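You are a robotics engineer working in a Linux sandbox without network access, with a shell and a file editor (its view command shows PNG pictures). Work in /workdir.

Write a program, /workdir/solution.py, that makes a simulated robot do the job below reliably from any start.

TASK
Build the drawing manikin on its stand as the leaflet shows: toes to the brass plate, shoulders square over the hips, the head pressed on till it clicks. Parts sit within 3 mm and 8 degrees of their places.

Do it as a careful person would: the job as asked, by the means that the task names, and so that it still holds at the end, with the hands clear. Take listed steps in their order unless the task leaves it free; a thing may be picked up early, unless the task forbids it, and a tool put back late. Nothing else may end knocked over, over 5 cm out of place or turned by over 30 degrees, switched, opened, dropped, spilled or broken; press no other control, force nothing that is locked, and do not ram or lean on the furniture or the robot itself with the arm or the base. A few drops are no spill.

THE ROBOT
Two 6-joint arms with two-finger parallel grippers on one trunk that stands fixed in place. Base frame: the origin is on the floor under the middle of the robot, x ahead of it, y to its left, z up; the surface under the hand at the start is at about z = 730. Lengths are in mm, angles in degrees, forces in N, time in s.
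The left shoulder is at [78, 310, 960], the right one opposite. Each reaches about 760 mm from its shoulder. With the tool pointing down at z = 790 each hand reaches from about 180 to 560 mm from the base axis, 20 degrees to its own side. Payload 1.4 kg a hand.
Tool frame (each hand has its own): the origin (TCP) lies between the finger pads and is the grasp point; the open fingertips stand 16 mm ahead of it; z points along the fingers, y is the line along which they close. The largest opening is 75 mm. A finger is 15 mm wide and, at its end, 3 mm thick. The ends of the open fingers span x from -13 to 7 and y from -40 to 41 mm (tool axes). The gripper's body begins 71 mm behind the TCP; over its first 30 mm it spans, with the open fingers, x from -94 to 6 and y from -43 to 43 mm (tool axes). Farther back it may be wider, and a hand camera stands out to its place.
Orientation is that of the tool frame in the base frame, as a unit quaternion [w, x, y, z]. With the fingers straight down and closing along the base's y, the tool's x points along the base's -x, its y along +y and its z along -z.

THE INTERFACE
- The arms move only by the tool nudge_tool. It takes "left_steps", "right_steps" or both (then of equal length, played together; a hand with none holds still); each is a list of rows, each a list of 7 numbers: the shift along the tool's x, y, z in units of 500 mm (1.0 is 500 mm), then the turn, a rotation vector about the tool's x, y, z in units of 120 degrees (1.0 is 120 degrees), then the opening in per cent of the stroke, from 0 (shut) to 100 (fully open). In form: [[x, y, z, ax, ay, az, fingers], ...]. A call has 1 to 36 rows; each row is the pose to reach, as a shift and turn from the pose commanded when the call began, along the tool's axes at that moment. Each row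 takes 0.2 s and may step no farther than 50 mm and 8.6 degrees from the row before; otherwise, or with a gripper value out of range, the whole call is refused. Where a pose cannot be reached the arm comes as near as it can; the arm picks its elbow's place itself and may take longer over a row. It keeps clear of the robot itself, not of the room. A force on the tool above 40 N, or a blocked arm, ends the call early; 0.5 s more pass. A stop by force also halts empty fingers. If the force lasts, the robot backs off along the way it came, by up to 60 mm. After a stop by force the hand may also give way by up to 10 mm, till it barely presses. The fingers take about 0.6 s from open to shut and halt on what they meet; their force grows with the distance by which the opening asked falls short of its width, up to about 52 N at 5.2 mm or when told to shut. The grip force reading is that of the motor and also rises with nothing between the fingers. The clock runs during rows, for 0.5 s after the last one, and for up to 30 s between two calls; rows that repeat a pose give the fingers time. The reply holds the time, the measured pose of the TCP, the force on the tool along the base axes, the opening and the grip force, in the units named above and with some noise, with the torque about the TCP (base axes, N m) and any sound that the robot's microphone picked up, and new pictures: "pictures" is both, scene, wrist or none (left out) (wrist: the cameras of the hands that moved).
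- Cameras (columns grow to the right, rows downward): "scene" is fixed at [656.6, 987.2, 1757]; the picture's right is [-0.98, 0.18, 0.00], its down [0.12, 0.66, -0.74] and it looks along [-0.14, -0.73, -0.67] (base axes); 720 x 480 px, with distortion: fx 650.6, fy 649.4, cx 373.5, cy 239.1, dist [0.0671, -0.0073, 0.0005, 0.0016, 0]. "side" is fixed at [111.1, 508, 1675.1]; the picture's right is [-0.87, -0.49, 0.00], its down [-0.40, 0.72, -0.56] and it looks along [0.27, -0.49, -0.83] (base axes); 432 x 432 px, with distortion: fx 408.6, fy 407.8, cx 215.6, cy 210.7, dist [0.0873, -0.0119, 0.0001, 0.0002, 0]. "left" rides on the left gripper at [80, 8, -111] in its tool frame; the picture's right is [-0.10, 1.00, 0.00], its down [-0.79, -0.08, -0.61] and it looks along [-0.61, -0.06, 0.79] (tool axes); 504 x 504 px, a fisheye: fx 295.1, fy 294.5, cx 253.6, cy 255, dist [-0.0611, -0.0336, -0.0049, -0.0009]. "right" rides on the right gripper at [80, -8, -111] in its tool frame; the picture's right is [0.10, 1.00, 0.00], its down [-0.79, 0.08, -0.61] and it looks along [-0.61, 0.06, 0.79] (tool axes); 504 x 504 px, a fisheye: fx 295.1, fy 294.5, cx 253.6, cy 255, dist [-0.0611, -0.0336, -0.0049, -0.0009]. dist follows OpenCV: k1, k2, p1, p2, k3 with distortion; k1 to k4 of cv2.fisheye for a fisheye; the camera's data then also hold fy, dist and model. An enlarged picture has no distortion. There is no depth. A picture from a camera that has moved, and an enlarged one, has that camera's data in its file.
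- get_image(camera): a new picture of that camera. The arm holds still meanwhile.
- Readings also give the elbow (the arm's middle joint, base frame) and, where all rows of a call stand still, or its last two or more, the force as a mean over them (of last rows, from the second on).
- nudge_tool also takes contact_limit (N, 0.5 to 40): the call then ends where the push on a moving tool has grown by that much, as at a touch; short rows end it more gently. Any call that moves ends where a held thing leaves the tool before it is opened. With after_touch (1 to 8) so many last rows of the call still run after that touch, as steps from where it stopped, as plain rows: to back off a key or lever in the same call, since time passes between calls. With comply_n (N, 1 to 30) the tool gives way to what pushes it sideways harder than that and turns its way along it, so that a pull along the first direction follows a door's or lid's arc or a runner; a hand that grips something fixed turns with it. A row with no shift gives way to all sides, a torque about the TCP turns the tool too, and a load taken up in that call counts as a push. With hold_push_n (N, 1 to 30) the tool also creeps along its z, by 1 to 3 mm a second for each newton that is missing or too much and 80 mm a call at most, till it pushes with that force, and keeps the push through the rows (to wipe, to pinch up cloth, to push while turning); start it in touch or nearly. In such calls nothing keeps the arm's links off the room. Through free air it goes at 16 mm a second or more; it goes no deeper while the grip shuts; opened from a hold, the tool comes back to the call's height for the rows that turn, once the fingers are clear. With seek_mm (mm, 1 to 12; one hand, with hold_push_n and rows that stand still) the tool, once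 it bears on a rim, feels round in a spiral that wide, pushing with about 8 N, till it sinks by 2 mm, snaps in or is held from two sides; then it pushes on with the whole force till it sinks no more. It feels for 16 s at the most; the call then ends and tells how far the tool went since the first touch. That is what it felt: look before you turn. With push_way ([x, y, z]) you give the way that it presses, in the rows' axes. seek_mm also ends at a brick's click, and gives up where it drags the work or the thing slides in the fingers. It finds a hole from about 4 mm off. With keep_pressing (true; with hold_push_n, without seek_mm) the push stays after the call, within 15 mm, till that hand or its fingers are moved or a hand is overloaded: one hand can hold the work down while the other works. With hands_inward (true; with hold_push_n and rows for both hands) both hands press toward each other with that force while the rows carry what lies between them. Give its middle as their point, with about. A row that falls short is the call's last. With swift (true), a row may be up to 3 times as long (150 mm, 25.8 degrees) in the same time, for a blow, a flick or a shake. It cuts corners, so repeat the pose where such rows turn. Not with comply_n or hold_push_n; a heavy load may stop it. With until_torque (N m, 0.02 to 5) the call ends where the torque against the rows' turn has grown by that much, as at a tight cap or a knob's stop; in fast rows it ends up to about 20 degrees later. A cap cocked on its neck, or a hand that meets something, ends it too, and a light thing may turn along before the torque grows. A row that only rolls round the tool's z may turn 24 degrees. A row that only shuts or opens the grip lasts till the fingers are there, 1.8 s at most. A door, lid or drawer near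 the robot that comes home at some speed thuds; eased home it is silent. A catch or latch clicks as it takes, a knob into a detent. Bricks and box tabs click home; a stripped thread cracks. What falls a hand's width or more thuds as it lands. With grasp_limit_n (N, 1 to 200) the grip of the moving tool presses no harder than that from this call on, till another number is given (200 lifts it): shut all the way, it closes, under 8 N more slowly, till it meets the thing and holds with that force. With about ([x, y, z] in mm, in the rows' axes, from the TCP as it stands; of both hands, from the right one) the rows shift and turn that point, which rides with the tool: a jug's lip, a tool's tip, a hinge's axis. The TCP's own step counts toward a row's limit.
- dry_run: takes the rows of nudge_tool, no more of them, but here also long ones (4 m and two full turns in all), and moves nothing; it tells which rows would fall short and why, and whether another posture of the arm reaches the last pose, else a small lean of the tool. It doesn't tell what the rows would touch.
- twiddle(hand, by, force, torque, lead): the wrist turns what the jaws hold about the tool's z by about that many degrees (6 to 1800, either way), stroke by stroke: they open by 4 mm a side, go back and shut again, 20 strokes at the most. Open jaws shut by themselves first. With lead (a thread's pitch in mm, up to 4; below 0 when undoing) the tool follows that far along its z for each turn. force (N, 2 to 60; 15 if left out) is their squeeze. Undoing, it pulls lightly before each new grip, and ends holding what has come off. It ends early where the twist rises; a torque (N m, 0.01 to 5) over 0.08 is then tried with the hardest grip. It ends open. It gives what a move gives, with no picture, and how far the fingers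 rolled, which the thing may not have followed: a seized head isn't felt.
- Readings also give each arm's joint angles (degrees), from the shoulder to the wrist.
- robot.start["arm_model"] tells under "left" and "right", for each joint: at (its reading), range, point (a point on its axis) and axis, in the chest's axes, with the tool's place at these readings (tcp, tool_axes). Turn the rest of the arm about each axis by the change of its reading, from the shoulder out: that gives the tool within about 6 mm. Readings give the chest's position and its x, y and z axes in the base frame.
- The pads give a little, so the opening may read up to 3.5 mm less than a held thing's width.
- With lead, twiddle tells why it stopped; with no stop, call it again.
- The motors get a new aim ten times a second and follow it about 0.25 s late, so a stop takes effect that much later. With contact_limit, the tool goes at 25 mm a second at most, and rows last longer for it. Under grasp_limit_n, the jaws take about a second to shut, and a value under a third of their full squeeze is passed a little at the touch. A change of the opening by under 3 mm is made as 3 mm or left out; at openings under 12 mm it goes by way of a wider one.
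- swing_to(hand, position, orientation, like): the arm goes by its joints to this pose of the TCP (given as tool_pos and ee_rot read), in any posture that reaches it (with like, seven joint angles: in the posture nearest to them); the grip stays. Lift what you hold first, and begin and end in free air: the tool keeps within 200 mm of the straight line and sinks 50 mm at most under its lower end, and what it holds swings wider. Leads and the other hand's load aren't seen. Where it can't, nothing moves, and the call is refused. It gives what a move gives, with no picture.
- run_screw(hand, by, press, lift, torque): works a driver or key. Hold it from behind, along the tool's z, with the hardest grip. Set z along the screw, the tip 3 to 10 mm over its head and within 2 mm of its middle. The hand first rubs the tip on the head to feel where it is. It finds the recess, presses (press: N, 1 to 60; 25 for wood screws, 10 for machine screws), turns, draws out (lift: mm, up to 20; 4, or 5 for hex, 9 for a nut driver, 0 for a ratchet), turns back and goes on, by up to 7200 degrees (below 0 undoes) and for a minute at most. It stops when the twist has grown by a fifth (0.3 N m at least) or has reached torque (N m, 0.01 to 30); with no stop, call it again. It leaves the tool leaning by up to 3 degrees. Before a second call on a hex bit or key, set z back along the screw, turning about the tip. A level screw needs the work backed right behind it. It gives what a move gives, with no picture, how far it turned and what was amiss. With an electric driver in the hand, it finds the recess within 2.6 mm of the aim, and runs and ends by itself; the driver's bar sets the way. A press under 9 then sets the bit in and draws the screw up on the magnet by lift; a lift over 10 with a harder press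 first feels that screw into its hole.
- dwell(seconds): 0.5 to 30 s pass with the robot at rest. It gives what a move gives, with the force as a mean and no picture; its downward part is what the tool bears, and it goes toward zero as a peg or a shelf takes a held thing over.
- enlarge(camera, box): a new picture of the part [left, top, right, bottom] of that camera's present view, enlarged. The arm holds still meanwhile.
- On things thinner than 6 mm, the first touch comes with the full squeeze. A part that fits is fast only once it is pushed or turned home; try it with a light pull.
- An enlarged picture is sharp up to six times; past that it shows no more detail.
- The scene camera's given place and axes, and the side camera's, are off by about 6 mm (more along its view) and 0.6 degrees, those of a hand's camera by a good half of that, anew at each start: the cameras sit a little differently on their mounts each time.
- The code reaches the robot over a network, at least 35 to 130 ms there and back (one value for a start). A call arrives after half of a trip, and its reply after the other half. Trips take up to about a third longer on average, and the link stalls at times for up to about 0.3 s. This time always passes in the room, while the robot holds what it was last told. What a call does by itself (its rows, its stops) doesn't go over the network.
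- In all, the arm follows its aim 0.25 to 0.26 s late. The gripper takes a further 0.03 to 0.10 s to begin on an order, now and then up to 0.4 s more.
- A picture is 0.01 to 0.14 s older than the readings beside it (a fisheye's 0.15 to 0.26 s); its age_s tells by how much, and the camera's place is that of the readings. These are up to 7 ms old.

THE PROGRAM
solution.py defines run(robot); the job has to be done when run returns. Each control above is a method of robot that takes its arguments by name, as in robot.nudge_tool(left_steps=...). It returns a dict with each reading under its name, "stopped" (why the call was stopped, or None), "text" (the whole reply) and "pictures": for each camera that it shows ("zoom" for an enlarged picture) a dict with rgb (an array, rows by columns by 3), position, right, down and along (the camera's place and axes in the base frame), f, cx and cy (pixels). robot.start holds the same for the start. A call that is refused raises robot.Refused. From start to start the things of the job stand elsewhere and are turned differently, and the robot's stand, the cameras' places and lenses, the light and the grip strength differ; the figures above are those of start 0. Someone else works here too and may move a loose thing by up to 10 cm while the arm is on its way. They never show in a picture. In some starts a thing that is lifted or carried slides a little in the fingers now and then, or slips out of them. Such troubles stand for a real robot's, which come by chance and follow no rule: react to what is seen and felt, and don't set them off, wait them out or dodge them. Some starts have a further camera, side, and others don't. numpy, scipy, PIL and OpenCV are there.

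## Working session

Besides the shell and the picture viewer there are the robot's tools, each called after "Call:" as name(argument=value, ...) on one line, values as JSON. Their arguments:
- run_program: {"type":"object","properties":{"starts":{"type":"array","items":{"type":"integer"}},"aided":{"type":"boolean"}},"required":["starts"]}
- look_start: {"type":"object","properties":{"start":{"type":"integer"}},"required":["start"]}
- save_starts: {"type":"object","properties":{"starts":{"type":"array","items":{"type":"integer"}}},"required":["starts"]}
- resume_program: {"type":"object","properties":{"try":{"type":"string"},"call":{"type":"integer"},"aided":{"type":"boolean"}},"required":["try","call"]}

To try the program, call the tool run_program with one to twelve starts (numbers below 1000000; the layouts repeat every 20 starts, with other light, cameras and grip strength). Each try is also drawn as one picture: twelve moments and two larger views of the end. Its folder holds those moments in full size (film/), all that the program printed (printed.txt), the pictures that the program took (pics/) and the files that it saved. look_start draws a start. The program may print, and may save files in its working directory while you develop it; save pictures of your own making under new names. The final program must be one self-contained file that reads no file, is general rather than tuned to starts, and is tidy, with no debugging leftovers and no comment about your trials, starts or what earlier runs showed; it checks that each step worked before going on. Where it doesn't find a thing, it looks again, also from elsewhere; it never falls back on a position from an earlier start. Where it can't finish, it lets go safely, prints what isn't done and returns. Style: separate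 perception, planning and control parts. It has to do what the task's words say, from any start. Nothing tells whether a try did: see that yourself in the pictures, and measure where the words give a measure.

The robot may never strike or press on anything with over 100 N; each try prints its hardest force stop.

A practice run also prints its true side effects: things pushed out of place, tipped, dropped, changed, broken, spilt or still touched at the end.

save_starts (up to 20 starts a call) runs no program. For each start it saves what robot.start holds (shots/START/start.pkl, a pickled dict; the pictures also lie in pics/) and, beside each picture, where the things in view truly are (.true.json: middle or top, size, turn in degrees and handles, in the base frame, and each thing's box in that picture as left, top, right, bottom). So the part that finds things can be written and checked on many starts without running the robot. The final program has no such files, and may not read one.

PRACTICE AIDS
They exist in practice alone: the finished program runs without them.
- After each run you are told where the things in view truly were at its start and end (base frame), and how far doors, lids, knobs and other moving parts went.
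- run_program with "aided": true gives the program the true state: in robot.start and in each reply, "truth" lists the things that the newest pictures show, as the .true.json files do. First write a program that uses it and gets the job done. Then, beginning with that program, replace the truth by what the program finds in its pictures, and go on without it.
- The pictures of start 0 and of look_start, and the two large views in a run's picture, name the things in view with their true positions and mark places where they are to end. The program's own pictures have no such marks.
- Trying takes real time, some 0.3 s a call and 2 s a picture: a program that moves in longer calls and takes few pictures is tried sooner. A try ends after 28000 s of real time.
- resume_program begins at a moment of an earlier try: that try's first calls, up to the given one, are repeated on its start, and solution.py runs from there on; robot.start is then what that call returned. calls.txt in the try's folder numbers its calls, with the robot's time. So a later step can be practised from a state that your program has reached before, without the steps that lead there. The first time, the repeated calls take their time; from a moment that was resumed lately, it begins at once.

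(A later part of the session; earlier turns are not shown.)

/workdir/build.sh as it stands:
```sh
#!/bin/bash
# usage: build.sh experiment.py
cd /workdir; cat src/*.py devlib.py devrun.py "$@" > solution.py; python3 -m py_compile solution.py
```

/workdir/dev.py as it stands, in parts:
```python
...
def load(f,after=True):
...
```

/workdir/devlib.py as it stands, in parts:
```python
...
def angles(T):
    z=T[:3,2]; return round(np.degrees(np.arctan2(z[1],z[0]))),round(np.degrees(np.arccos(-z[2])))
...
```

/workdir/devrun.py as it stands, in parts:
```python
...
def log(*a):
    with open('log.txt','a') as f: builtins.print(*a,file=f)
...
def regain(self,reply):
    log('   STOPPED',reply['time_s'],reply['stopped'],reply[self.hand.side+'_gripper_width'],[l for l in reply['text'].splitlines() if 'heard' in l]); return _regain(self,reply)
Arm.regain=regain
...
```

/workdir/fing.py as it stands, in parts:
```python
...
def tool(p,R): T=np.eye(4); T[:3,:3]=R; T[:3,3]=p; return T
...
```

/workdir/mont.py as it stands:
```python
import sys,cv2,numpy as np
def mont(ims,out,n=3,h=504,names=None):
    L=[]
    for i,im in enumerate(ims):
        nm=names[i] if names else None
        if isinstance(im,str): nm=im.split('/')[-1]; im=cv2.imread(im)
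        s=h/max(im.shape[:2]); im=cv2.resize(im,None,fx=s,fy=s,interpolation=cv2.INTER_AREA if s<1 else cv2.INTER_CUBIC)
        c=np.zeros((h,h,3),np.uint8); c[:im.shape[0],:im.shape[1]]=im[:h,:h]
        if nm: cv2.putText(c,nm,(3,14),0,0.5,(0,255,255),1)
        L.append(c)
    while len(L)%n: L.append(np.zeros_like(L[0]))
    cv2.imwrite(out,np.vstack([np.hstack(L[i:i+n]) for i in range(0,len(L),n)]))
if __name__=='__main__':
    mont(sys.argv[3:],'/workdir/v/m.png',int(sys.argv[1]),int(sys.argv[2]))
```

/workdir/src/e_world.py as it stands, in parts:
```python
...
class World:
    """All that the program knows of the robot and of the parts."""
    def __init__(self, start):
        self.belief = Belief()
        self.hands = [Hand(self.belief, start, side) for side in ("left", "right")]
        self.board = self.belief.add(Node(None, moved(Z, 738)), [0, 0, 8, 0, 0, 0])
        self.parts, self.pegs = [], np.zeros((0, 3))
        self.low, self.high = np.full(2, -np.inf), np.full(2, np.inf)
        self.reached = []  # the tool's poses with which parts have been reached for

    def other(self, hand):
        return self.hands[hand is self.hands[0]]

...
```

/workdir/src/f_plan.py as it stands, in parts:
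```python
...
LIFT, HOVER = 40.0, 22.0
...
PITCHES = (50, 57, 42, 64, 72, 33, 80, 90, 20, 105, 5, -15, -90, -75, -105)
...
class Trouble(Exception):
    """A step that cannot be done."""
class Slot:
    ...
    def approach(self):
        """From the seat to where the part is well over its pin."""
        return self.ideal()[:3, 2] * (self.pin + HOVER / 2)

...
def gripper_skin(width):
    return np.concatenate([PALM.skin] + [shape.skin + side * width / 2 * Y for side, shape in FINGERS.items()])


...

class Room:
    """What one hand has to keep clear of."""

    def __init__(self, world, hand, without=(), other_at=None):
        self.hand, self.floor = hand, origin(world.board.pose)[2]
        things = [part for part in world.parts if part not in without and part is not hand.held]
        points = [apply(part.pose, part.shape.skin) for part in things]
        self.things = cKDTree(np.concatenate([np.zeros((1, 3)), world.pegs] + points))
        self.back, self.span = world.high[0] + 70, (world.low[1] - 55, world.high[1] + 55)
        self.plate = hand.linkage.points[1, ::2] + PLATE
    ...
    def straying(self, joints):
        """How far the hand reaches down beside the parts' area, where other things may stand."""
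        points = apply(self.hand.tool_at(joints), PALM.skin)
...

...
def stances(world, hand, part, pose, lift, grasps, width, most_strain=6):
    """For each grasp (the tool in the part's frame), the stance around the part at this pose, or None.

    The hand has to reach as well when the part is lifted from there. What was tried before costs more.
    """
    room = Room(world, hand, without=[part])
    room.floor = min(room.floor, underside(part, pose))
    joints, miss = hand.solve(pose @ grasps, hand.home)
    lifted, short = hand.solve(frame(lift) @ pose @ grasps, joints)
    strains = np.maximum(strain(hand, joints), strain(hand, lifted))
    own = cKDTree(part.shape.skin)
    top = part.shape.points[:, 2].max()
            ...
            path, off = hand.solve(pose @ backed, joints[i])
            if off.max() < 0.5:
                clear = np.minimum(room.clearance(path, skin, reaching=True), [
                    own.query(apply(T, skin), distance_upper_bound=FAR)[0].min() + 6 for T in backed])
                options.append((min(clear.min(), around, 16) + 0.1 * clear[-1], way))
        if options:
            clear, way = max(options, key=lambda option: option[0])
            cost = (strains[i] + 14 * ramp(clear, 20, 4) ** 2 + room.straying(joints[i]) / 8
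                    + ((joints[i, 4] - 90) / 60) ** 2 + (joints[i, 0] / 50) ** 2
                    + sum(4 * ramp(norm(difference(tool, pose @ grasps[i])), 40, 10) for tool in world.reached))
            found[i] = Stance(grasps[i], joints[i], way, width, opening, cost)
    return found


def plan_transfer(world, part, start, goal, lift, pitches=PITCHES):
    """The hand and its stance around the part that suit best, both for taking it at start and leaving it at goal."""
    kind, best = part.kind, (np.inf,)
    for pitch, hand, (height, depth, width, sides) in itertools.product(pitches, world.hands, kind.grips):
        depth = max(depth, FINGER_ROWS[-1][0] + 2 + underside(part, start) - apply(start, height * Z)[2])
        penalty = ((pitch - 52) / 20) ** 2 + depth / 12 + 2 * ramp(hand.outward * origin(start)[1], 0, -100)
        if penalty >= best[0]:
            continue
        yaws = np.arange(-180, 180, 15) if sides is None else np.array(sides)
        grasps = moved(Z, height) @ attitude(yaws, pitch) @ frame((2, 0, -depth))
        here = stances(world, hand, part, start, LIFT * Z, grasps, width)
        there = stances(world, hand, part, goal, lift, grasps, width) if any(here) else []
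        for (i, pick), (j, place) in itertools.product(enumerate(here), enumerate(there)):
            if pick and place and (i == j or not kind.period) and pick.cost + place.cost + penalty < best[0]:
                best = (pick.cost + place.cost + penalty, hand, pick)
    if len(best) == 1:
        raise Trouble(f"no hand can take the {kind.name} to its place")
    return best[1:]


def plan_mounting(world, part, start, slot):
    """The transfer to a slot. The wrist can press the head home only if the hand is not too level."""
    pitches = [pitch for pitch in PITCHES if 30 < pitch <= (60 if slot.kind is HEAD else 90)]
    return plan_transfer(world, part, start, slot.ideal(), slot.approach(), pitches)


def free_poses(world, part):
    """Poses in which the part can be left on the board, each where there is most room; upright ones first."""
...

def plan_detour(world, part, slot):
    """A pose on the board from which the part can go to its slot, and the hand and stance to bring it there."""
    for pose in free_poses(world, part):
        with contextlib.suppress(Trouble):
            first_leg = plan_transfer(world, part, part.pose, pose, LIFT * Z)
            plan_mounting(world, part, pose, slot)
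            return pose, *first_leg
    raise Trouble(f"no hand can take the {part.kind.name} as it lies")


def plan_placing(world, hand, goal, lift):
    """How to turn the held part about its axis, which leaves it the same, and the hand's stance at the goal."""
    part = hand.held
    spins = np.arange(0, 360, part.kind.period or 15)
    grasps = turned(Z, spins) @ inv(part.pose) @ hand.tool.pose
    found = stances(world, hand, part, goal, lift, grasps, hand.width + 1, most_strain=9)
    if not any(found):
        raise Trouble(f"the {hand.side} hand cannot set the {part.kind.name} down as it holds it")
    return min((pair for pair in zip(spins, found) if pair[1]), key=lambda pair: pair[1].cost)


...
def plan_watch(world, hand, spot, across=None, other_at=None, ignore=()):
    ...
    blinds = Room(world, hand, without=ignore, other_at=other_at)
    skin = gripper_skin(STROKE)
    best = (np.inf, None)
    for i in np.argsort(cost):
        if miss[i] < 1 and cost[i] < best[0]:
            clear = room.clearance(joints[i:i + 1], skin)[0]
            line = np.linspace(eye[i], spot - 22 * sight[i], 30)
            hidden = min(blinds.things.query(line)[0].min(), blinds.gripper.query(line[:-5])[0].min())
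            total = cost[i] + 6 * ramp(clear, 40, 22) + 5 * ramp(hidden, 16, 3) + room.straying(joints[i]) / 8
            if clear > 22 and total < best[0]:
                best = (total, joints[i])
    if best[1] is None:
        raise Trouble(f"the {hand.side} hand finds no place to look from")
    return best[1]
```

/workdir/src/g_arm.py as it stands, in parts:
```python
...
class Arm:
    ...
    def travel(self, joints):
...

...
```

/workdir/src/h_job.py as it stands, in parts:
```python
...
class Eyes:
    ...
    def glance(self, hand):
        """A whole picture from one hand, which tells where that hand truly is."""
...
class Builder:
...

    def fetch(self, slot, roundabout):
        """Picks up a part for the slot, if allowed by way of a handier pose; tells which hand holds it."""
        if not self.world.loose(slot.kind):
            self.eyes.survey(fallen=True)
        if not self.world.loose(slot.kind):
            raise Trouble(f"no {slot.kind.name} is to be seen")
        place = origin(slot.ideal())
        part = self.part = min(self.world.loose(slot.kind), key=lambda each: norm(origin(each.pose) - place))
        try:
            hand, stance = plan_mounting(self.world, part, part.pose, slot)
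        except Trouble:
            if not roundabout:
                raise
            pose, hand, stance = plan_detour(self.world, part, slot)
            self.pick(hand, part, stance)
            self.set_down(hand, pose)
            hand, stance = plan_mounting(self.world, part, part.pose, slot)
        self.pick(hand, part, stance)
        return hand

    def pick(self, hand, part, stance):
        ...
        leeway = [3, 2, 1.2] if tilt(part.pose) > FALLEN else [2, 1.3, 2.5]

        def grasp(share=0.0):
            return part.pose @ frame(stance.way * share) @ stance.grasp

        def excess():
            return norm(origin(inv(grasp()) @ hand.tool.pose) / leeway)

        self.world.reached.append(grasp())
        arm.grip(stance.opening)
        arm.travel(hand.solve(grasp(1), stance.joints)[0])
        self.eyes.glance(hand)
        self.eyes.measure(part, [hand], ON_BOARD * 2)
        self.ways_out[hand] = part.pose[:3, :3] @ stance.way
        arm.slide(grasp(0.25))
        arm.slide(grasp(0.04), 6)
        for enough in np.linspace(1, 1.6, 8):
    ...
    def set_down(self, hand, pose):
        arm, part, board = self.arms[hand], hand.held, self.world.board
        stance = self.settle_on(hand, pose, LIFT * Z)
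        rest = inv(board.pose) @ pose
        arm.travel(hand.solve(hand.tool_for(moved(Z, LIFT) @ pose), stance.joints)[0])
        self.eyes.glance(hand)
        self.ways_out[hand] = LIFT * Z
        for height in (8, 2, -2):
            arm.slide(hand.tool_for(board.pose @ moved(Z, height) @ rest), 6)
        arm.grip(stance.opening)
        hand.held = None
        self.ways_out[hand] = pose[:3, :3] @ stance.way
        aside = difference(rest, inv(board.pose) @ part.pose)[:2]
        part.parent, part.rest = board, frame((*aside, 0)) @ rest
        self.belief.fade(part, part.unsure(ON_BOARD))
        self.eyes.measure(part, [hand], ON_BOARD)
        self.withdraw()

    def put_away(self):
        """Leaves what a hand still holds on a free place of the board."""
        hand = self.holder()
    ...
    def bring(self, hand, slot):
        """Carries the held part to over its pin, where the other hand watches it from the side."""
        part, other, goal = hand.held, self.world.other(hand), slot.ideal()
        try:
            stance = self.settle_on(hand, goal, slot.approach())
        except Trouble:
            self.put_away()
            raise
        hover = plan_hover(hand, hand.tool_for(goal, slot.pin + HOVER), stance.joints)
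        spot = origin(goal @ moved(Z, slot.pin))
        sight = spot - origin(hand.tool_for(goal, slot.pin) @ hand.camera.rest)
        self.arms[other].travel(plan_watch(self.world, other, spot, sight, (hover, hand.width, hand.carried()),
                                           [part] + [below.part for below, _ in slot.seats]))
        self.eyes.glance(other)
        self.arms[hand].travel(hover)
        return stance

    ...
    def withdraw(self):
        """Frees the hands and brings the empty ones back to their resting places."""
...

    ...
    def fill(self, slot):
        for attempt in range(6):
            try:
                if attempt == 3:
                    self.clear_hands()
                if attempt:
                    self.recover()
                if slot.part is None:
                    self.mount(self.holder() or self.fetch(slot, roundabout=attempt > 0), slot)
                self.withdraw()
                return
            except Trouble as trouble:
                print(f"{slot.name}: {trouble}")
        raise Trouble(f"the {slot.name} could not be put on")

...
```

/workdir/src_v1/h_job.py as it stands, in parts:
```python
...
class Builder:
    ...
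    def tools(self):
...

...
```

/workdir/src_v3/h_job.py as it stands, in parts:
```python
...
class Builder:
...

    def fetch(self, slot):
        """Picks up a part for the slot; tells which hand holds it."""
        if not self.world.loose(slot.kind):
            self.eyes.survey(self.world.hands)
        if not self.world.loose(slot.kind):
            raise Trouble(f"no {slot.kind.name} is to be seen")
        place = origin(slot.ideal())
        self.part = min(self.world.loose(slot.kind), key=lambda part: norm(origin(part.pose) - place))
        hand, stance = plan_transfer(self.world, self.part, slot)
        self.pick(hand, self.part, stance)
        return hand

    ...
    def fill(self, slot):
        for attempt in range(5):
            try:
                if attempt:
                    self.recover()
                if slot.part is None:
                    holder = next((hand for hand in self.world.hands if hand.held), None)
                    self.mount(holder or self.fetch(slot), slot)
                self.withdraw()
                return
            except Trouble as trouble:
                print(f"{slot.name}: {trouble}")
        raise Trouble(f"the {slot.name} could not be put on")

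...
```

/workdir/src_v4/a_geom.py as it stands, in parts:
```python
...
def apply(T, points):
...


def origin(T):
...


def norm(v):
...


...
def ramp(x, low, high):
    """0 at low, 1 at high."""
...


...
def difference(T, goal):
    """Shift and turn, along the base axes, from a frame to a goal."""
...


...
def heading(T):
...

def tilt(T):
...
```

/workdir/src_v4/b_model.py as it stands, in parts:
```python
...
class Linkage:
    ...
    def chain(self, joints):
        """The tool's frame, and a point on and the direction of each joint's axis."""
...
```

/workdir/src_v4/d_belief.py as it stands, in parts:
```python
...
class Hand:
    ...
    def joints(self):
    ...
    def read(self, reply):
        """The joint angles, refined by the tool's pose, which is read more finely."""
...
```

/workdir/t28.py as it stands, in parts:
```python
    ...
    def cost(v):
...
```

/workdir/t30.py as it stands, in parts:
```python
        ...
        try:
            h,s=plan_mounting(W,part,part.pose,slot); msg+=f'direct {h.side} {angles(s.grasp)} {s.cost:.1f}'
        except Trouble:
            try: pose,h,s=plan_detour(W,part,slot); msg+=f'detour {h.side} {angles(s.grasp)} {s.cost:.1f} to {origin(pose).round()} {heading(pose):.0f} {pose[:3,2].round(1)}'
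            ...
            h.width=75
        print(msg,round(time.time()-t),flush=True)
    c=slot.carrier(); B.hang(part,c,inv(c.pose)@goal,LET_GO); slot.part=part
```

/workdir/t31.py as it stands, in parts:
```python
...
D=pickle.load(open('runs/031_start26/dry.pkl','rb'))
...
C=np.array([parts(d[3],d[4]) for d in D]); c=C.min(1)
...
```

```bash
cd /workdir && grep -m1 "survey" runs/029_start26/log.txt; grep -m1 survey runs/029_start23/log.txt; grep "hips:" runs/029_start26/log.txt | grep -o "fit [0-9]* t=[0-9.]*\|hips:[0-9.]*" | paste - - | head -30 | tr '\n' ';'; python3 mont.py 3 500 runs/029_start26/d/0{14,21,27}.jpg runs/029_start26/film/*{00,03,04}*.png 2>&1 | tail -1; ls runs/029_start26/film
```

```text
  survey t=48.0 c=34 [] board 743.1 [('upper arm', 444, 139, 0), ('forearm', 443, 205, 0), ('waist', 362, 174, 0), ('shin', 543, 140, 1), ('thigh', 544, 203, 0), ('hips', 545, 279, -179), ('stand', 509, 25, 0), ('head', 363, -125, 0), ('hand', 445, -219, 0), ('shin', 545, -89, 0), ('thigh', 545, -152, 0), ('chest', 545, -259, 0), ('upper arm', 445, -89, 0), ('forearm', 445, -154, 0), ('hand', 443, 270, 1)]
  survey t=45.5 c=34 [] board 740.7 [('stand', 525, 22, 0), ('waist', 379, 172, 0), ('shin', 561, 137, 0), ('hips', 561, 278, 0), ('forearm', 461, 203, 0), ('hand', 461, 268, 1), ('upper arm', 461, 137, 0), ('thigh', 561, 200, 0), ('upper arm', 461, -93, 0), ('head', 379, -127, 0), ('hand', 461, -223, 0), ('shin', 562, -92, 0), ('thigh', 562, -156, 0), ('chest', 561, -263, 0), ('forearm', 461, -158, 0)]
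fit 9 t=3.8	hips:0.98;hips:0.54	hips:0.52;fit 10 t=14.6	hips:0.75;hips:0.35	fit 19 t=25.5;hips:0.67	fit 22 t=33.5;hips:0.97	fit 23 t=37.8;hips:0.55	fit 24 t=40.9;hips:0.93	fit 25 t=44.0;hips:0.40	fit 26 t=57.2;hips:0.33	fit 31 t=153.3;hips:0.35	fit 32 t=157.7;hips:0.35	fit 33 t=161.1;hips:0.65	fit 34 t=272.9;hips:0.70	fit 35 t=289.8;hips:0.65	fit 36 t=373.1;hips:0.75	fit 37 t=375.6;hips:0.40	fit 38 t=377.6;hips:0.50	fit 39 t=380.0;hips:0.17	fit 52 t=723.9;hips:0.91	fit 53 t=723.9;hips:1.00	fit 54 t=729.7;hips:1.00	fit 55 t=832.3;hips:1.00	fit 56 t=839.2;hips:0.40	fit 57 t=843.6;hips:0.95	fit 58 t=848.8;hips:0.93	fit 59 t=852.3;hips:0.98	fit 60 t=940.7;hips:0.93	fit 61 t=1033.1;hips:0.94	fit 62 t=1035.5;hips:0.92	fit 63 t=1037.8;00_0s.png
01_85s.png
02_193s.png
03_405s.png
04_804s.png
05_1117s.png
06_1389s.png
07_1912s.png
08_2627s.png
09_3241s.png
10_3787s.png
11_4390s.png
```

```bash
cd /workdir && cat > t33.py <<'E'
exec(open('dev.py').read())
import re
def links(ch):
    p=ch[1]; s=np.linspace(0,1,6)[:,None]; return np.r_[p[2]*(1-s)+p[3]*s,p[4:]]
def parts(a,b,wa,wb):
    Pa,Pb,Ka,Kb=apply(a[0],gripper_skin(wa)),apply(b[0],gripper_skin(wb)),links(a),links(b); tb=cKDTree(Pb); kb=cKDTree(Kb)
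    return np.array([tb.query(Pa)[0].min(),kb.query(Pa)[0].min()-42,tb.query(Ka)[0].min()-42,kb.query(Ka)[0].min()-84])
st=pickle.load(open('shots/6/start.pkl','rb')); Wd=World(st); H={h.side:h for h in Wd.hands}
res={}
for d in sorted(glob.glob(sys.argv[1])):
    W,L=pickle.load(open(d+'/W.pkl','rb')); ends=[(float(t),n) for t,n in re.findall(r'fill t=([\d.]+) c=\d+ ===== (.*?) real',open(d+'/log.txt').read())]
    q={};w={}; last=None
    for t,s,j,p,f,tq,wd in W:
        q[s]=j; w[s]=wd
        if len(q)<2 or (last is not None and np.abs(j-last).max()<2): continue
        last=j; name=next((n for e,n in ends if t<=e),'end')
        c=parts(H['left'].linkage.chain(q['left']),H['right'].linkage.chain(q['right']),w['left'],w['right'])
        res[name]=np.minimum(res.get(name,999),c)
for k,v in res.items(): print(k,v.round())
E
OMP_NUM_THREADS=1 python3 t33.py 'runs/026_start2[0-8]'; cat >> t31.py <<'E'
print('----g0')
for i in np.argsort(C[:,2])[:150]:
    if 22<C[i,2]<70 and C[i].argmin()>=2: print(i//130,D[i][0].round(),C[i].round(),short[i])
E
python3 t31.py | sed -n '/----g0/,$p'
```

```text
right shin [ 50.  93.  55. 102.]
left shin [ 43.  58.  84. 100.]
right thigh [ 30.  90.  60. 108.]
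left thigh [ 44.  69. 103.  79.]
hips [ 60. 106.  66. 108.]
waist [ 64. 105.  81. 128.]
chest [30. 45. 88. 94.]
head [ 30.  69.  60. 107.]
right upper arm [103. 165. 139. 188.]
left upper arm [108. 143. 198. 218.]
right forearm [ 36. 124.  85. 142.]
left forearm [ 53.  92. 149. 164.]
right hand [ 49. 145.  95. 172.]
left hand [ 97. 131. 187. 201.]
end [ 57.  87.  93. 121.]
----g0
4 [ 24.  37. 101. -25.  47. -16.] [41. 83. 23. 34.] 0.0
0 [ 25.  50.  48.  68.  64. -60.] [ 77. 152.  24.  32.] 21.0
0 [ 22.  36.  84.  30.  74. -25.] [ 82. 157.  24.  43.] 0.0
2 [ 39.  44.  61.  59. 112.  51.] [ 35. 112.  24.  63.] 0.0
3 [ 35.  25. 102.  28.  63. -45.] [ 55. 160.  24. 131.] 0.0
0 [ 29.  34.  74.  40. 123.  42.] [ 29. 120.  25.  10.] 0.0
2 [ 49.  40.  69.  80. 147. 100.] [ 60. 135.  26.  84.] 3.0
1 [ 39.  34.  67.  39. 161.  49.] [23. 54. 27. 16.] 36.0
1 [ 30.  32. 132. -65. 100.   1.] [ 35. 113.  27.  87.] 0.0
3 [ 44.   3. 104.  50. 129.  56.] [ 49. 129.  28.  80.] 0.0
1 [ 27.  24. 123. -30. 157.  25.] [ 70. 136.  28.  87.] 0.0
5 [ 44.  29. 104.   4. 163.  46.] [ 33. 107.  28.  78.] 0.0
3 [ 37.  43.  61.  29. 126.  28.] [ 31. 131.  29.  75.] 0.0
4 [26. 44. 82. 11. 93.  3.] [ 46. 113.  29.  20.] 0.0
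5 [ 38.  51.  97. -36. 154.  20.] [ 43. 129.  29.  89.] 0.0
3 [34. 24. 99. 11. 99.  9.] [ 50. 156.  33. 123.] 0.0
3 [ 38.  14.  79.  59. 131.  51.] [ 50. 115.  33.  86.] 0.0
3 [ 34.  46.  82.  68. 169. 106.] [114. 229.  33. 141.] 0.0
0 [ 32.   7. 104.  -2. 167.  18.] [36. 59. 33.  2.] 36.0
0 [ 20.  24. 101.  37. 132.  64.] [ 66. 147.  34.  53.] 0.0
4 [ 23.  29. 115. -47.  92.   0.] [37. 83. 35. 48.] 0.0
5 [ 48.  32. 125. -49. 172.  17.] [ 47. 118.  35.  91.] 0.0
3 [ 41.  22. 107.  53. 130.  93.] [ 90. 190.  35. 112.] 0.0
0 [ 32.  31.  73.  58. 112.  49.] [ 5. 60. 35.  2.] 0.0
0 [ 22.  -5. 137.   9. 116.  29.] [ 62. 106.  36.  65.] 0.0
0 [ 31.  36.  65.  50.  58. -44.] [30. 99. 37.  4.] 0.0
```

```bash
cd /workdir && cat > x11.py <<'E'
def run(robot):
    print(robot.start['text'])
E
./build.sh x11.py
```

```text
(no output)
```

Call:
resume_program(try="029_start26", call=472)

```text
start 26: the program ran to its end; ended at 1481 s after 0 calls; force stops 0; side effects: mk hips is still touched; picture: runs/032_start26/film.png
truly, at the start (base frame, mm): manikin shin middle [544.0, 136.0, 792.0], turned -90.0 degrees; manikin thigh middle [555.0, 199.0, 788.0], turned -90.0 degrees; manikin upper arm middle [455.0, 136.0, 776.0], turned -90.0 degrees; manikin forearm middle [455.0, 201.0, 770.0], turned -90.0 degrees; manikin hand middle [455.0, 266.0, 764.0], turned -90.0 degrees; manikin shin middle [544.0, -94.0, 792.0], turned -90.0 degrees; manikin thigh middle [555.0, -157.0, 788.0], turned -90.0 degrees; manikin upper arm middle [455.0, -94.0, 776.0], turned -90.0 degrees; manikin forearm middle [455.0, -159.0, 770.0], turned -90.0 degrees; manikin hand middle [455.0, -224.0, 764.0], turned -90.0 degrees; manikin hips middle [555.0, 276.0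, 777.0], turned -90.0 degrees; manikin waist middle [373.0, 171.0, 751.0], turned -90.0 degrees; manikin chest middle [555.0, -264.0, 785.0], turned -90.0 degrees; manikin head middle [373.0, -129.0, 764.0], turned 180.0 degrees; rinsing cup middle [375.0, 441.0, 763.0], turned -90.0 degrees; clamp knob middle [365.0, 536.0, 750.0], turned 180.0 degrees
truly, at the end (base frame, mm): manikin shin middle [509.0, 39.0, 814.0], turned -90.0 degrees; manikin thigh middle [520.0, 39.0, 896.0], turned -120.0 degrees; manikin upper arm middle [455.0, 136.0, 776.0], turned -90.0 degrees; manikin forearm middle [455.0, 201.0, 770.0], turned -90.0 degrees; manikin hand middle [455.0, 266.0, 764.0], turned -90.0 degrees; manikin shin middle [509.0, 3.0, 814.0], turned -90.0 degrees; manikin thigh middle [520.0, 3.0, 896.0], turned -29.0 degrees; manikin upper arm middle [455.0, -94.0, 776.0], turned -90.0 degrees; manikin forearm middle [455.0, -159.0, 770.0], turned -90.0 degrees; manikin hand middle [455.0, -224.0, 764.0], turned -90.0 degrees; manikin hips middle [513.0, 27.0, 985.0], turned 90.0 degrees; manikin waist middle [373.0, 171.0, 751.0], turned -90.0 degrees; manikin chest middle [555.0, -264.0, 785.0], turned -90.0 degrees; manikin head middle [373.0, -129.0, 764.0], turned 180.0 degrees; manikin stand middle [520.0, 21.0, 760.0], turned -90.0 degrees; manikin parts board middle [485.0, -99.0, 741.0], turned -90.0 degrees
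time_s: 1480.9
left_tool_pos: [510.0, 21.4, 977.4]
left_ee_rot: [0.278, 0.664, 0.65, -0.246]
left_wrist_force: [-11.3, 5.0, -4.2]
left_ft_torque: [-0.11, -0.08, -0.07]
left_gripper_width: 36.4
left_finger_force: 39.5
left_joint angles: [23.9, 45.5, 0.0, 46.5, 64.9, 52.1, -59.4]
left_elbow: [250.1, 215.9, 1145.0]
left hand out of reach, approached as far as the arm can: row 8 (row 8: the arm would meet the other arm; short by 6.0 mm and 1.0 degrees)
right_tool_pos: [363.3, 43.7, 990.7]
right_ee_rot: [0.443, 0.007, 0.896, 0.013]
right_wrist_force: [-0.2, -1.1, -0.1]
right_ft_torque: [0.01, 0.01, 0.01]
right_gripper_width: 48.1
right_finger_force: 0.1
right_joint angles: [59.8, 17.7, 0.0, 91.6, 36.3, 132.7, 46.8]
right_elbow: [110.0, -214.2, 1212.0]
left joints allow a turn about the tool's z of: [50.0, 0.0]
chest position: [0.1, -0.2, 960.0]
chest axes: [[1.0, 0.0, 0.0], [0.0, 1.0, 0.0], [0.0, 0.0, 1.0]]
```

```bash
cd /workdir && python3 - <<'E'
def sub(f,a,b):
    s=open(f).read(); assert s.count(a)==1,(f,a,s.count(a)); open(f,'w').write(s.replace(a,b))
f='src/f_plan.py'
sub(f,"""                    + ((joints[i, 4] - 90) / 60) ** 2 + (joints[i, 0] / 50) ** 2
                    + sum(4 * ramp(norm(difference(tool, pose @ grasps[i])), 40, 10) for tool in world.reached))
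""","""                    + ((joints[i, 4] - 90) / 60) ** 2 + (joints[i, 0] / 50) ** 2 + repetition(world, pose @ grasps[i]))
""")
sub(f," What was tried before costs more.","")
sub(f,"""class Room:
""",'''def repetition(world, tool):
    """Grows the more this pose of a tool is like those that have been tried in vain."""
    return sum(4 * ramp(norm(difference(tried, tool)), 40, 10) for tried in world.tried)


class Room:
''')
sub(f,"""            total = cost[i] + 6 * ramp(clear, 40, 22) + 5 * ramp(hidden, 16, 3) + room.straying(joints[i]) / 8
""","""            total = (cost[i] + 6 * ramp(clear, 40, 22) + 5 * ramp(hidden, 16, 3) + room.straying(joints[i]) / 8
                     + repetition(world, tools[i]))
""")
sub(f,"""        for (i, pick), (j, place) in itertools.product(enumerate(here), enumerate(there)):
            if pick and place and (i == j or not kind.period) and pick.cost + place.cost + penalty < best[0]:
                best = (pick.cost + place.cost + penalty, hand, pick)
""","""        for (first, pick), (second, place) in itertools.product(zip(yaws, here), zip(yaws, there)):
            if pick and place and (first - second) % (kind.period or 1) == 0:
                best = min(best, (pick.cost + place.cost + penalty, hand, pick), key=lambda option: option[0])
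""")
sub('src/e_world.py',"self.reached = []  # the tool's poses with which parts have been reached for","self.tried = []  # the tools' poses in the attempts at the present step")
f='src/h_job.py'
sub(f,"self.world.reached.append(grasp())","self.world.tried.append(grasp())")
sub(f,"""        self.eyes.glance(other)
        self.arms[hand].travel(hover)
""","""        self.world.tried.append(other.tool.pose)
        self.eyes.glance(other)
        self.arms[hand].travel(hover)
""")
sub(f,"""                self.withdraw()
                return
            except""","""                self.withdraw()
                self.world.tried.clear()
                return
            except""")
sub('devrun.py',"if 'heard' in l]","if 'heard' in l or 'reach' in l]")
E
export OMP_NUM_THREADS=1; python3 t2.py > t2_new2.txt & timeout 560 python3 t30.py 2 10 hips,chest,hand > s1.txt; wait; diff <(cut -c1-60 t2_new.txt) <(cut -c1-60 t2_new2.txt) | head -30; grep -c direct s1.txt; grep -v direct s1.txt; grep NOROUTE s1.txt; awk '$(NF-1)>6' s1.txt | grep direct; cat t2_new2.txt | cut -c1-120
```

```text
37
hips             [488. 241.] yaw 130 near 13 detour left (90, 15) 10.9 to [393.  -4. 742.] 135 [0. 0. 1.] 12
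hips             [594. 225.] yaw -109 near 22 detour left (90, 20) 0.5 to [393.  -4. 742.] 0 [0. 0. 1.] 5
hips             [584. 305.] yaw 120 near 10 detour left (-90, 33) 6.1 to [393.  -4. 742.] 0 [0. 0. 1.] 6
hips             [587. 303.] yaw 73 near 19 direct left (-90, 50) 7.7 1
right hand       [464. 309.] yaw 119 near 37 direct left (180, 50) 16.7 2
right hand       [492. 284.] yaw 104 near 34 direct left (180, 50) 15.2 2
left hand        [ 476. -261.] yaw 72 near 36 direct right (0, 50) 13.7 2
left hand        [ 552. -227.] yaw -119 near 30 direct right (180, 50) 8.3 2
shin left pick (-15, 50) [-3.  1. 58.] 44.0 [-27.   7.  61.] 0.2 [ 19.  39. 110. -19.  93.   3.] 
     place (-15, 50) 44.0 [-27.   7.  61.] 0.5 [ 33.  37. 106. -11. 104.  12.] 4.8
     watch (75, 50) 290 cross 84 [ 18.  28. 100.  20.  50. -45.] 0.3
shin right pick (75, 42) [-2. -7. 63.] 44.0 [ -6. -23.  63.] 0.7 [ 15.  52.  75.  29.  54. -53.] 
     place (75, 42) 44.0 [ -6. -23.  63.] 0.5 [ 27.  48.  77.  24.  60. -40.] 9.6
     watch (-15, 50) 290 cross 88 [ 48.  21. 134. -20. 115.  23.] 0.1
thigh left pick (-15, 50) [-3.  1. 49.] 49.0 [-29.   8.  65.] 0.0 [ 11.  38. 115. -23.  87.  -3.] 
     place (-45, 50) 49.0 [-22.  22.  65.] 0.3 [ 26.  29.  99.   4.  76. -13.] 2.9
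     watch (45, 50) 290 cross 90 [ 31.   8. 127.  -4.  80.  -9.] 0.1
thigh right pick (15, 50) [-3. -1. 49.] 49.0 [-29.  -8.  65.] 0.2 [ 16.  39. 112. -21.  91.   1.] 
     place (75, 50) 49.0 [ -8. -29.  65.] 0.8 [ 25.  40.  78.  24.  54. -37.] 6.0
     watch (-15, 50) 290 cross 90 [ 48.   7. 126.   2. 115.  23.] 0.1
hips left pick (0, 42) [-4.  0. 19.] 75.0 [-62.  -0.  69.] 0.8 [  3.  42. 110. -14.  92.   2.] 
     place (0, 42) 75.0 [-62.   0.  69.] 1.4 [ 36.  36.  71.  37. 113.  29.] 1.2
     watch (90, 50) 290 cross 91 [  9.  41.  54.  73.  41. -76.] 0.1
waist left pick (-45, 42) [-5.  5. 18.] 54.0 [-29.  29.  46.] 0.2 [ 15.  22. 149. -29.  71. -23.] 
     place (-60, 42) 54.0 [-21.  36.  46.] 1.6 [ 26.  34.  66.  43.  68. -26.] 3.7
     watch (30, 50) 290 cross 93 [ 40.  -2. 106.  27.  98.   7.] 0.1
chest right pick (0, 64) [-7.  0. 87.] 28.0 [-27.   0.  43.] 0.0 [  6.  31. 130. -45.  95.   3.] 
     place (0, 64) 28.0 [-27.   0.  43.] 1.3 [ 45.  28.  69.  28. 129.  24.] 2.9
     watch (-75, 50) 290 cross 76 [  6.  20.  75.  62.  44. -59.] 0.1
head left pick (-75, 50) [-2.  6. 32.] 54.0 [-12.  46.  40.] 1.1 [ 49.  45. 105. -17.  70. -17.] 
     place (-30, 50) 54.0 [-41.  24.  40.] 1.7 [32. 26. 60. 44. 91.  1.] 5.1
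     watch (60, 50) 290 cross 91 [ 19.   9.  76.  53.  60. -29.] 0.1
upper arm left pick (-15, 50) [-4.  1. 33.] 41.0 [-26.   7.  58.] 0.3 [ 25.  30. 136. -36.  98.   6.] 
     place (-15, 50) 41.0 [-26.   7.  58.] 0.2 [19. 10. 96. 12. 77. 26.] 3.4
     watch (60, 50) 290 cross 82 [ 26.  11.  77.  47.  65. -23.] 0.1
upper arm right pick (15, 50) [-4. -1. 33.] 41.0 [-26.  -7.  58.] 0.4 [ 31.  33. 131. -32. 102.  11.] 
     place (15, 50) 41.0 [-26.  -7.  58.] 0.3 [25. 13. 92. 13. 82. 29.] 3.6
     watch (-60, 62) 290 cross 82 [ 17.   1.  90.  36.  53. -24.] 0.1
forearm left pick (-15, 50) [-4.  1. 30.] 37.0 [-24.   7.  54.] 0.1 [ 14.  29. 142. -40.  89.  -1.] 
     place (0, 50) 37.0 [-25.   0.  54.] 0.2 [19. 11. 79. 34. 87. 35.] 1.7
     watch (75, 75) 235 cross 82 [ 22.  22.  58.  34.  40. -19.] 0.1
forearm right pick (30, 50) [-4. -2. 30.] 37.0 [-22. -13.  54.] 0.1 [ 16.  30. 138. -37.  80.  -9.] 
     place (15, 50) 37.0 [-24.  -7.  54.] 0.2 [22. 11. 83. 23. 79. 27.] 2.8
     watch (-60, 62) 235 cross 81 [ 26.  15.  65.  43.  61. -17.] 0.1
hand left pick (0, 50) [-4.  0. 34.] 43.0 [-28.   0.  60.] 0.0 [  7.  26. 144. -40.  95.   4.] 
     place (0, 50) 43.0 [-28.   0.  60.] 0.2 [16. 13. 68. 44. 84. 33.] 0.7
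     watch (60, 62) 290 cross 68 [ 31.  18.  50.  54.  64. -15.] 0.1
hand right pick (0, 50) [-4.  0. 34.] 43.0 [-28.   0.  60.] 0.1 [ 15.  27. 142. -38. 101.  10.] 
     place (0, 50) 43.0 [-28.  -0.  60.] 0.6 [22. 16. 64. 44. 89. 36.] 0.9
     watch (-60, 62) 290 cross 68 [ 24.  13.  56.  55.  59. -19.] 0.1
```

```bash
cd /workdir && python3 - <<'E'
def sub(f,a,b):
    s=open(f).read(); assert s.count(a)==1,(f,a,s.count(a)); open(f,'w').write(s.replace(a,b))
f='src/f_plan.py'
sub(f,"def plan_transfer(world, part, start, goal, lift, pitches=PITCHES):","def plan_transfer(world, part, start, goal, lift, most_cost, pitches=PITCHES):")
sub(f,"kind, best = part.kind, (np.inf,)","kind, best = part.kind, (most_cost,)")
sub(f,"def plan_mounting(world, part, start, slot):","def plan_mounting(world, part, start, slot, most_cost=np.inf):")
sub(f,"slot.approach(), pitches)","slot.approach(), most_cost, pitches)")
s=open(f).read(); a=s.index("def plan_detour"); b=s.index("def plan_placing")
s=s[:a]+'''def plan_fetching(world, part, slot):
    """The hand and stance to take a part with, and a pose to set it down in first if it is awkward where it is."""
    for most_cost in (10, np.inf):
        with contextlib.suppress(Trouble):
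            return *plan_mounting(world, part, part.pose, slot, most_cost), None
        for pose in free_poses(world, part):
            with contextlib.suppress(Trouble):
                hand, stance = plan_transfer(world, part, part.pose, pose, LIFT * Z, most_cost)
                plan_mounting(world, part, pose, slot, most_cost)
                return hand, stance, pose
    raise Trouble(f"no hand can take the {part.kind.name} as it lies")


'''+s[b:]; open(f,'w').write(s)
f='src/h_job.py'
sub(f,'''    def fetch(self, slot, roundabout):
        """Picks up a part for the slot, if allowed by way of a handier pose; tells which hand holds it."""''','''    def fetch(self, slot):
        """Picks up a part for the slot, if need be by way of a handier pose; tells which hand holds it."""''')
sub(f,'''        try:
            hand, stance = plan_mounting(self.world, part, part.pose, slot)
        except Trouble:
            if not roundabout:
                raise
            pose, hand, stance = plan_detour(self.world, part, slot)
            self.pick(hand, part, stance)
            self.set_down(hand, pose)
''','''        hand, stance, halfway = plan_fetching(self.world, part, slot)
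        if halfway is not None:
            self.pick(hand, part, stance)
            self.set_down(hand, halfway)
''')
sub(f,"self.fetch(slot, roundabout=attempt > 0)","self.fetch(slot)")
for f in ('t30.py','t25.py'):
    s=open(f).read(); a=s.index("        try:\n            h,s=plan_mounting"); b=s.index("        if h:" if f=='t30.py' else "        print(msg")
    s=s[:a]+'''        try:
            h,s,pose=plan_fetching(W,part,slot); msg+=f'direct {h.side} {angles(s.grasp)} {s.cost:.1f}' if pose is None else f'detour {h.side} {angles(s.grasp)} {s.cost:.1f} to {origin(pose).round()} {heading(pose):.0f} {pose[:3,2].round(1)}'
        except Trouble: msg+='FAIL'; h=None
'''+s[b:]; open(f,'w').write(s)
E
cat >> devrun.py <<'E'
_pf=plan_fetching
def plan_fetching(world,part,slot):
    t=time.process_time(); h,s,pose=_pf(world,part,slot)
    log('  PLAN',slot.name,origin(part.pose).round(),'tilt',round(tilt(part.pose)),h.side,angles(s.grasp),round(s.cost,1),None if pose is None else (origin(pose).round(),round(tilt(pose))),round(time.process_time()-t)); return h,s,pose
E
export OMP_NUM_THREADS=1; timeout 570 python3 t25.py 3 > s2.txt & timeout 560 python3 t30.py 2 10 hips,chest,hand > s1.txt; wait; grep -c direct s1.txt; grep -v direct s1.txt; grep NOROUTE s1.txt; awk '$(NF-1)>6' s1.txt | grep direct; cat s2.txt
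```

```text
33
hips             [488. 241.] yaw 130 near 13 detour left (90, 15) 10.9 to [393.  -4. 742.] 135 [0. 0. 1.] 31
hips             [587. 303.] yaw 73 near 19 detour left (-90, 42) 5.0 to [393.  -4. 742.] 0 [0. 0. 1.] 6
hips             [594. 225.] yaw -109 near 22 detour left (90, 20) 0.5 to [393.  -4. 742.] 0 [0. 0. 1.] 5
hips             [584. 305.] yaw 120 near 10 detour left (-90, 33) 6.1 to [393.  -4. 742.] 0 [0. 0. 1.] 6
right hand       [464. 309.] yaw 119 near 37 detour left (-90, 50) 2.7 to [393.  -4. 742.] 0 [0. 0. 1.] 7
right hand       [492. 284.] yaw 104 near 34 detour left (-90, 50) 0.1 to [393.  -4. 742.] 0 [0. 0. 1.] 7
left hand        [ 476. -261.] yaw 72 near 36 detour right (-90, 50) 0.2 to [393.  -4. 742.] 0 [0. 0. 1.] 7
left hand        [ 552. -227.] yaw -119 near 30 direct right (180, 50) 8.3 2
right shin       [414. 187.] pin->80 FAIL 168
right shin       [472. 150.] pin->100 FAIL 201
left shin        [ 566. -110.] pin->-20 FAIL 110
```

```bash
cd /workdir && ./build.sh x12.py; export OMP_NUM_THREADS=1; nohup python3 t25.py 4 > s2.txt 2>&1 &
```

```text
(no output)
```

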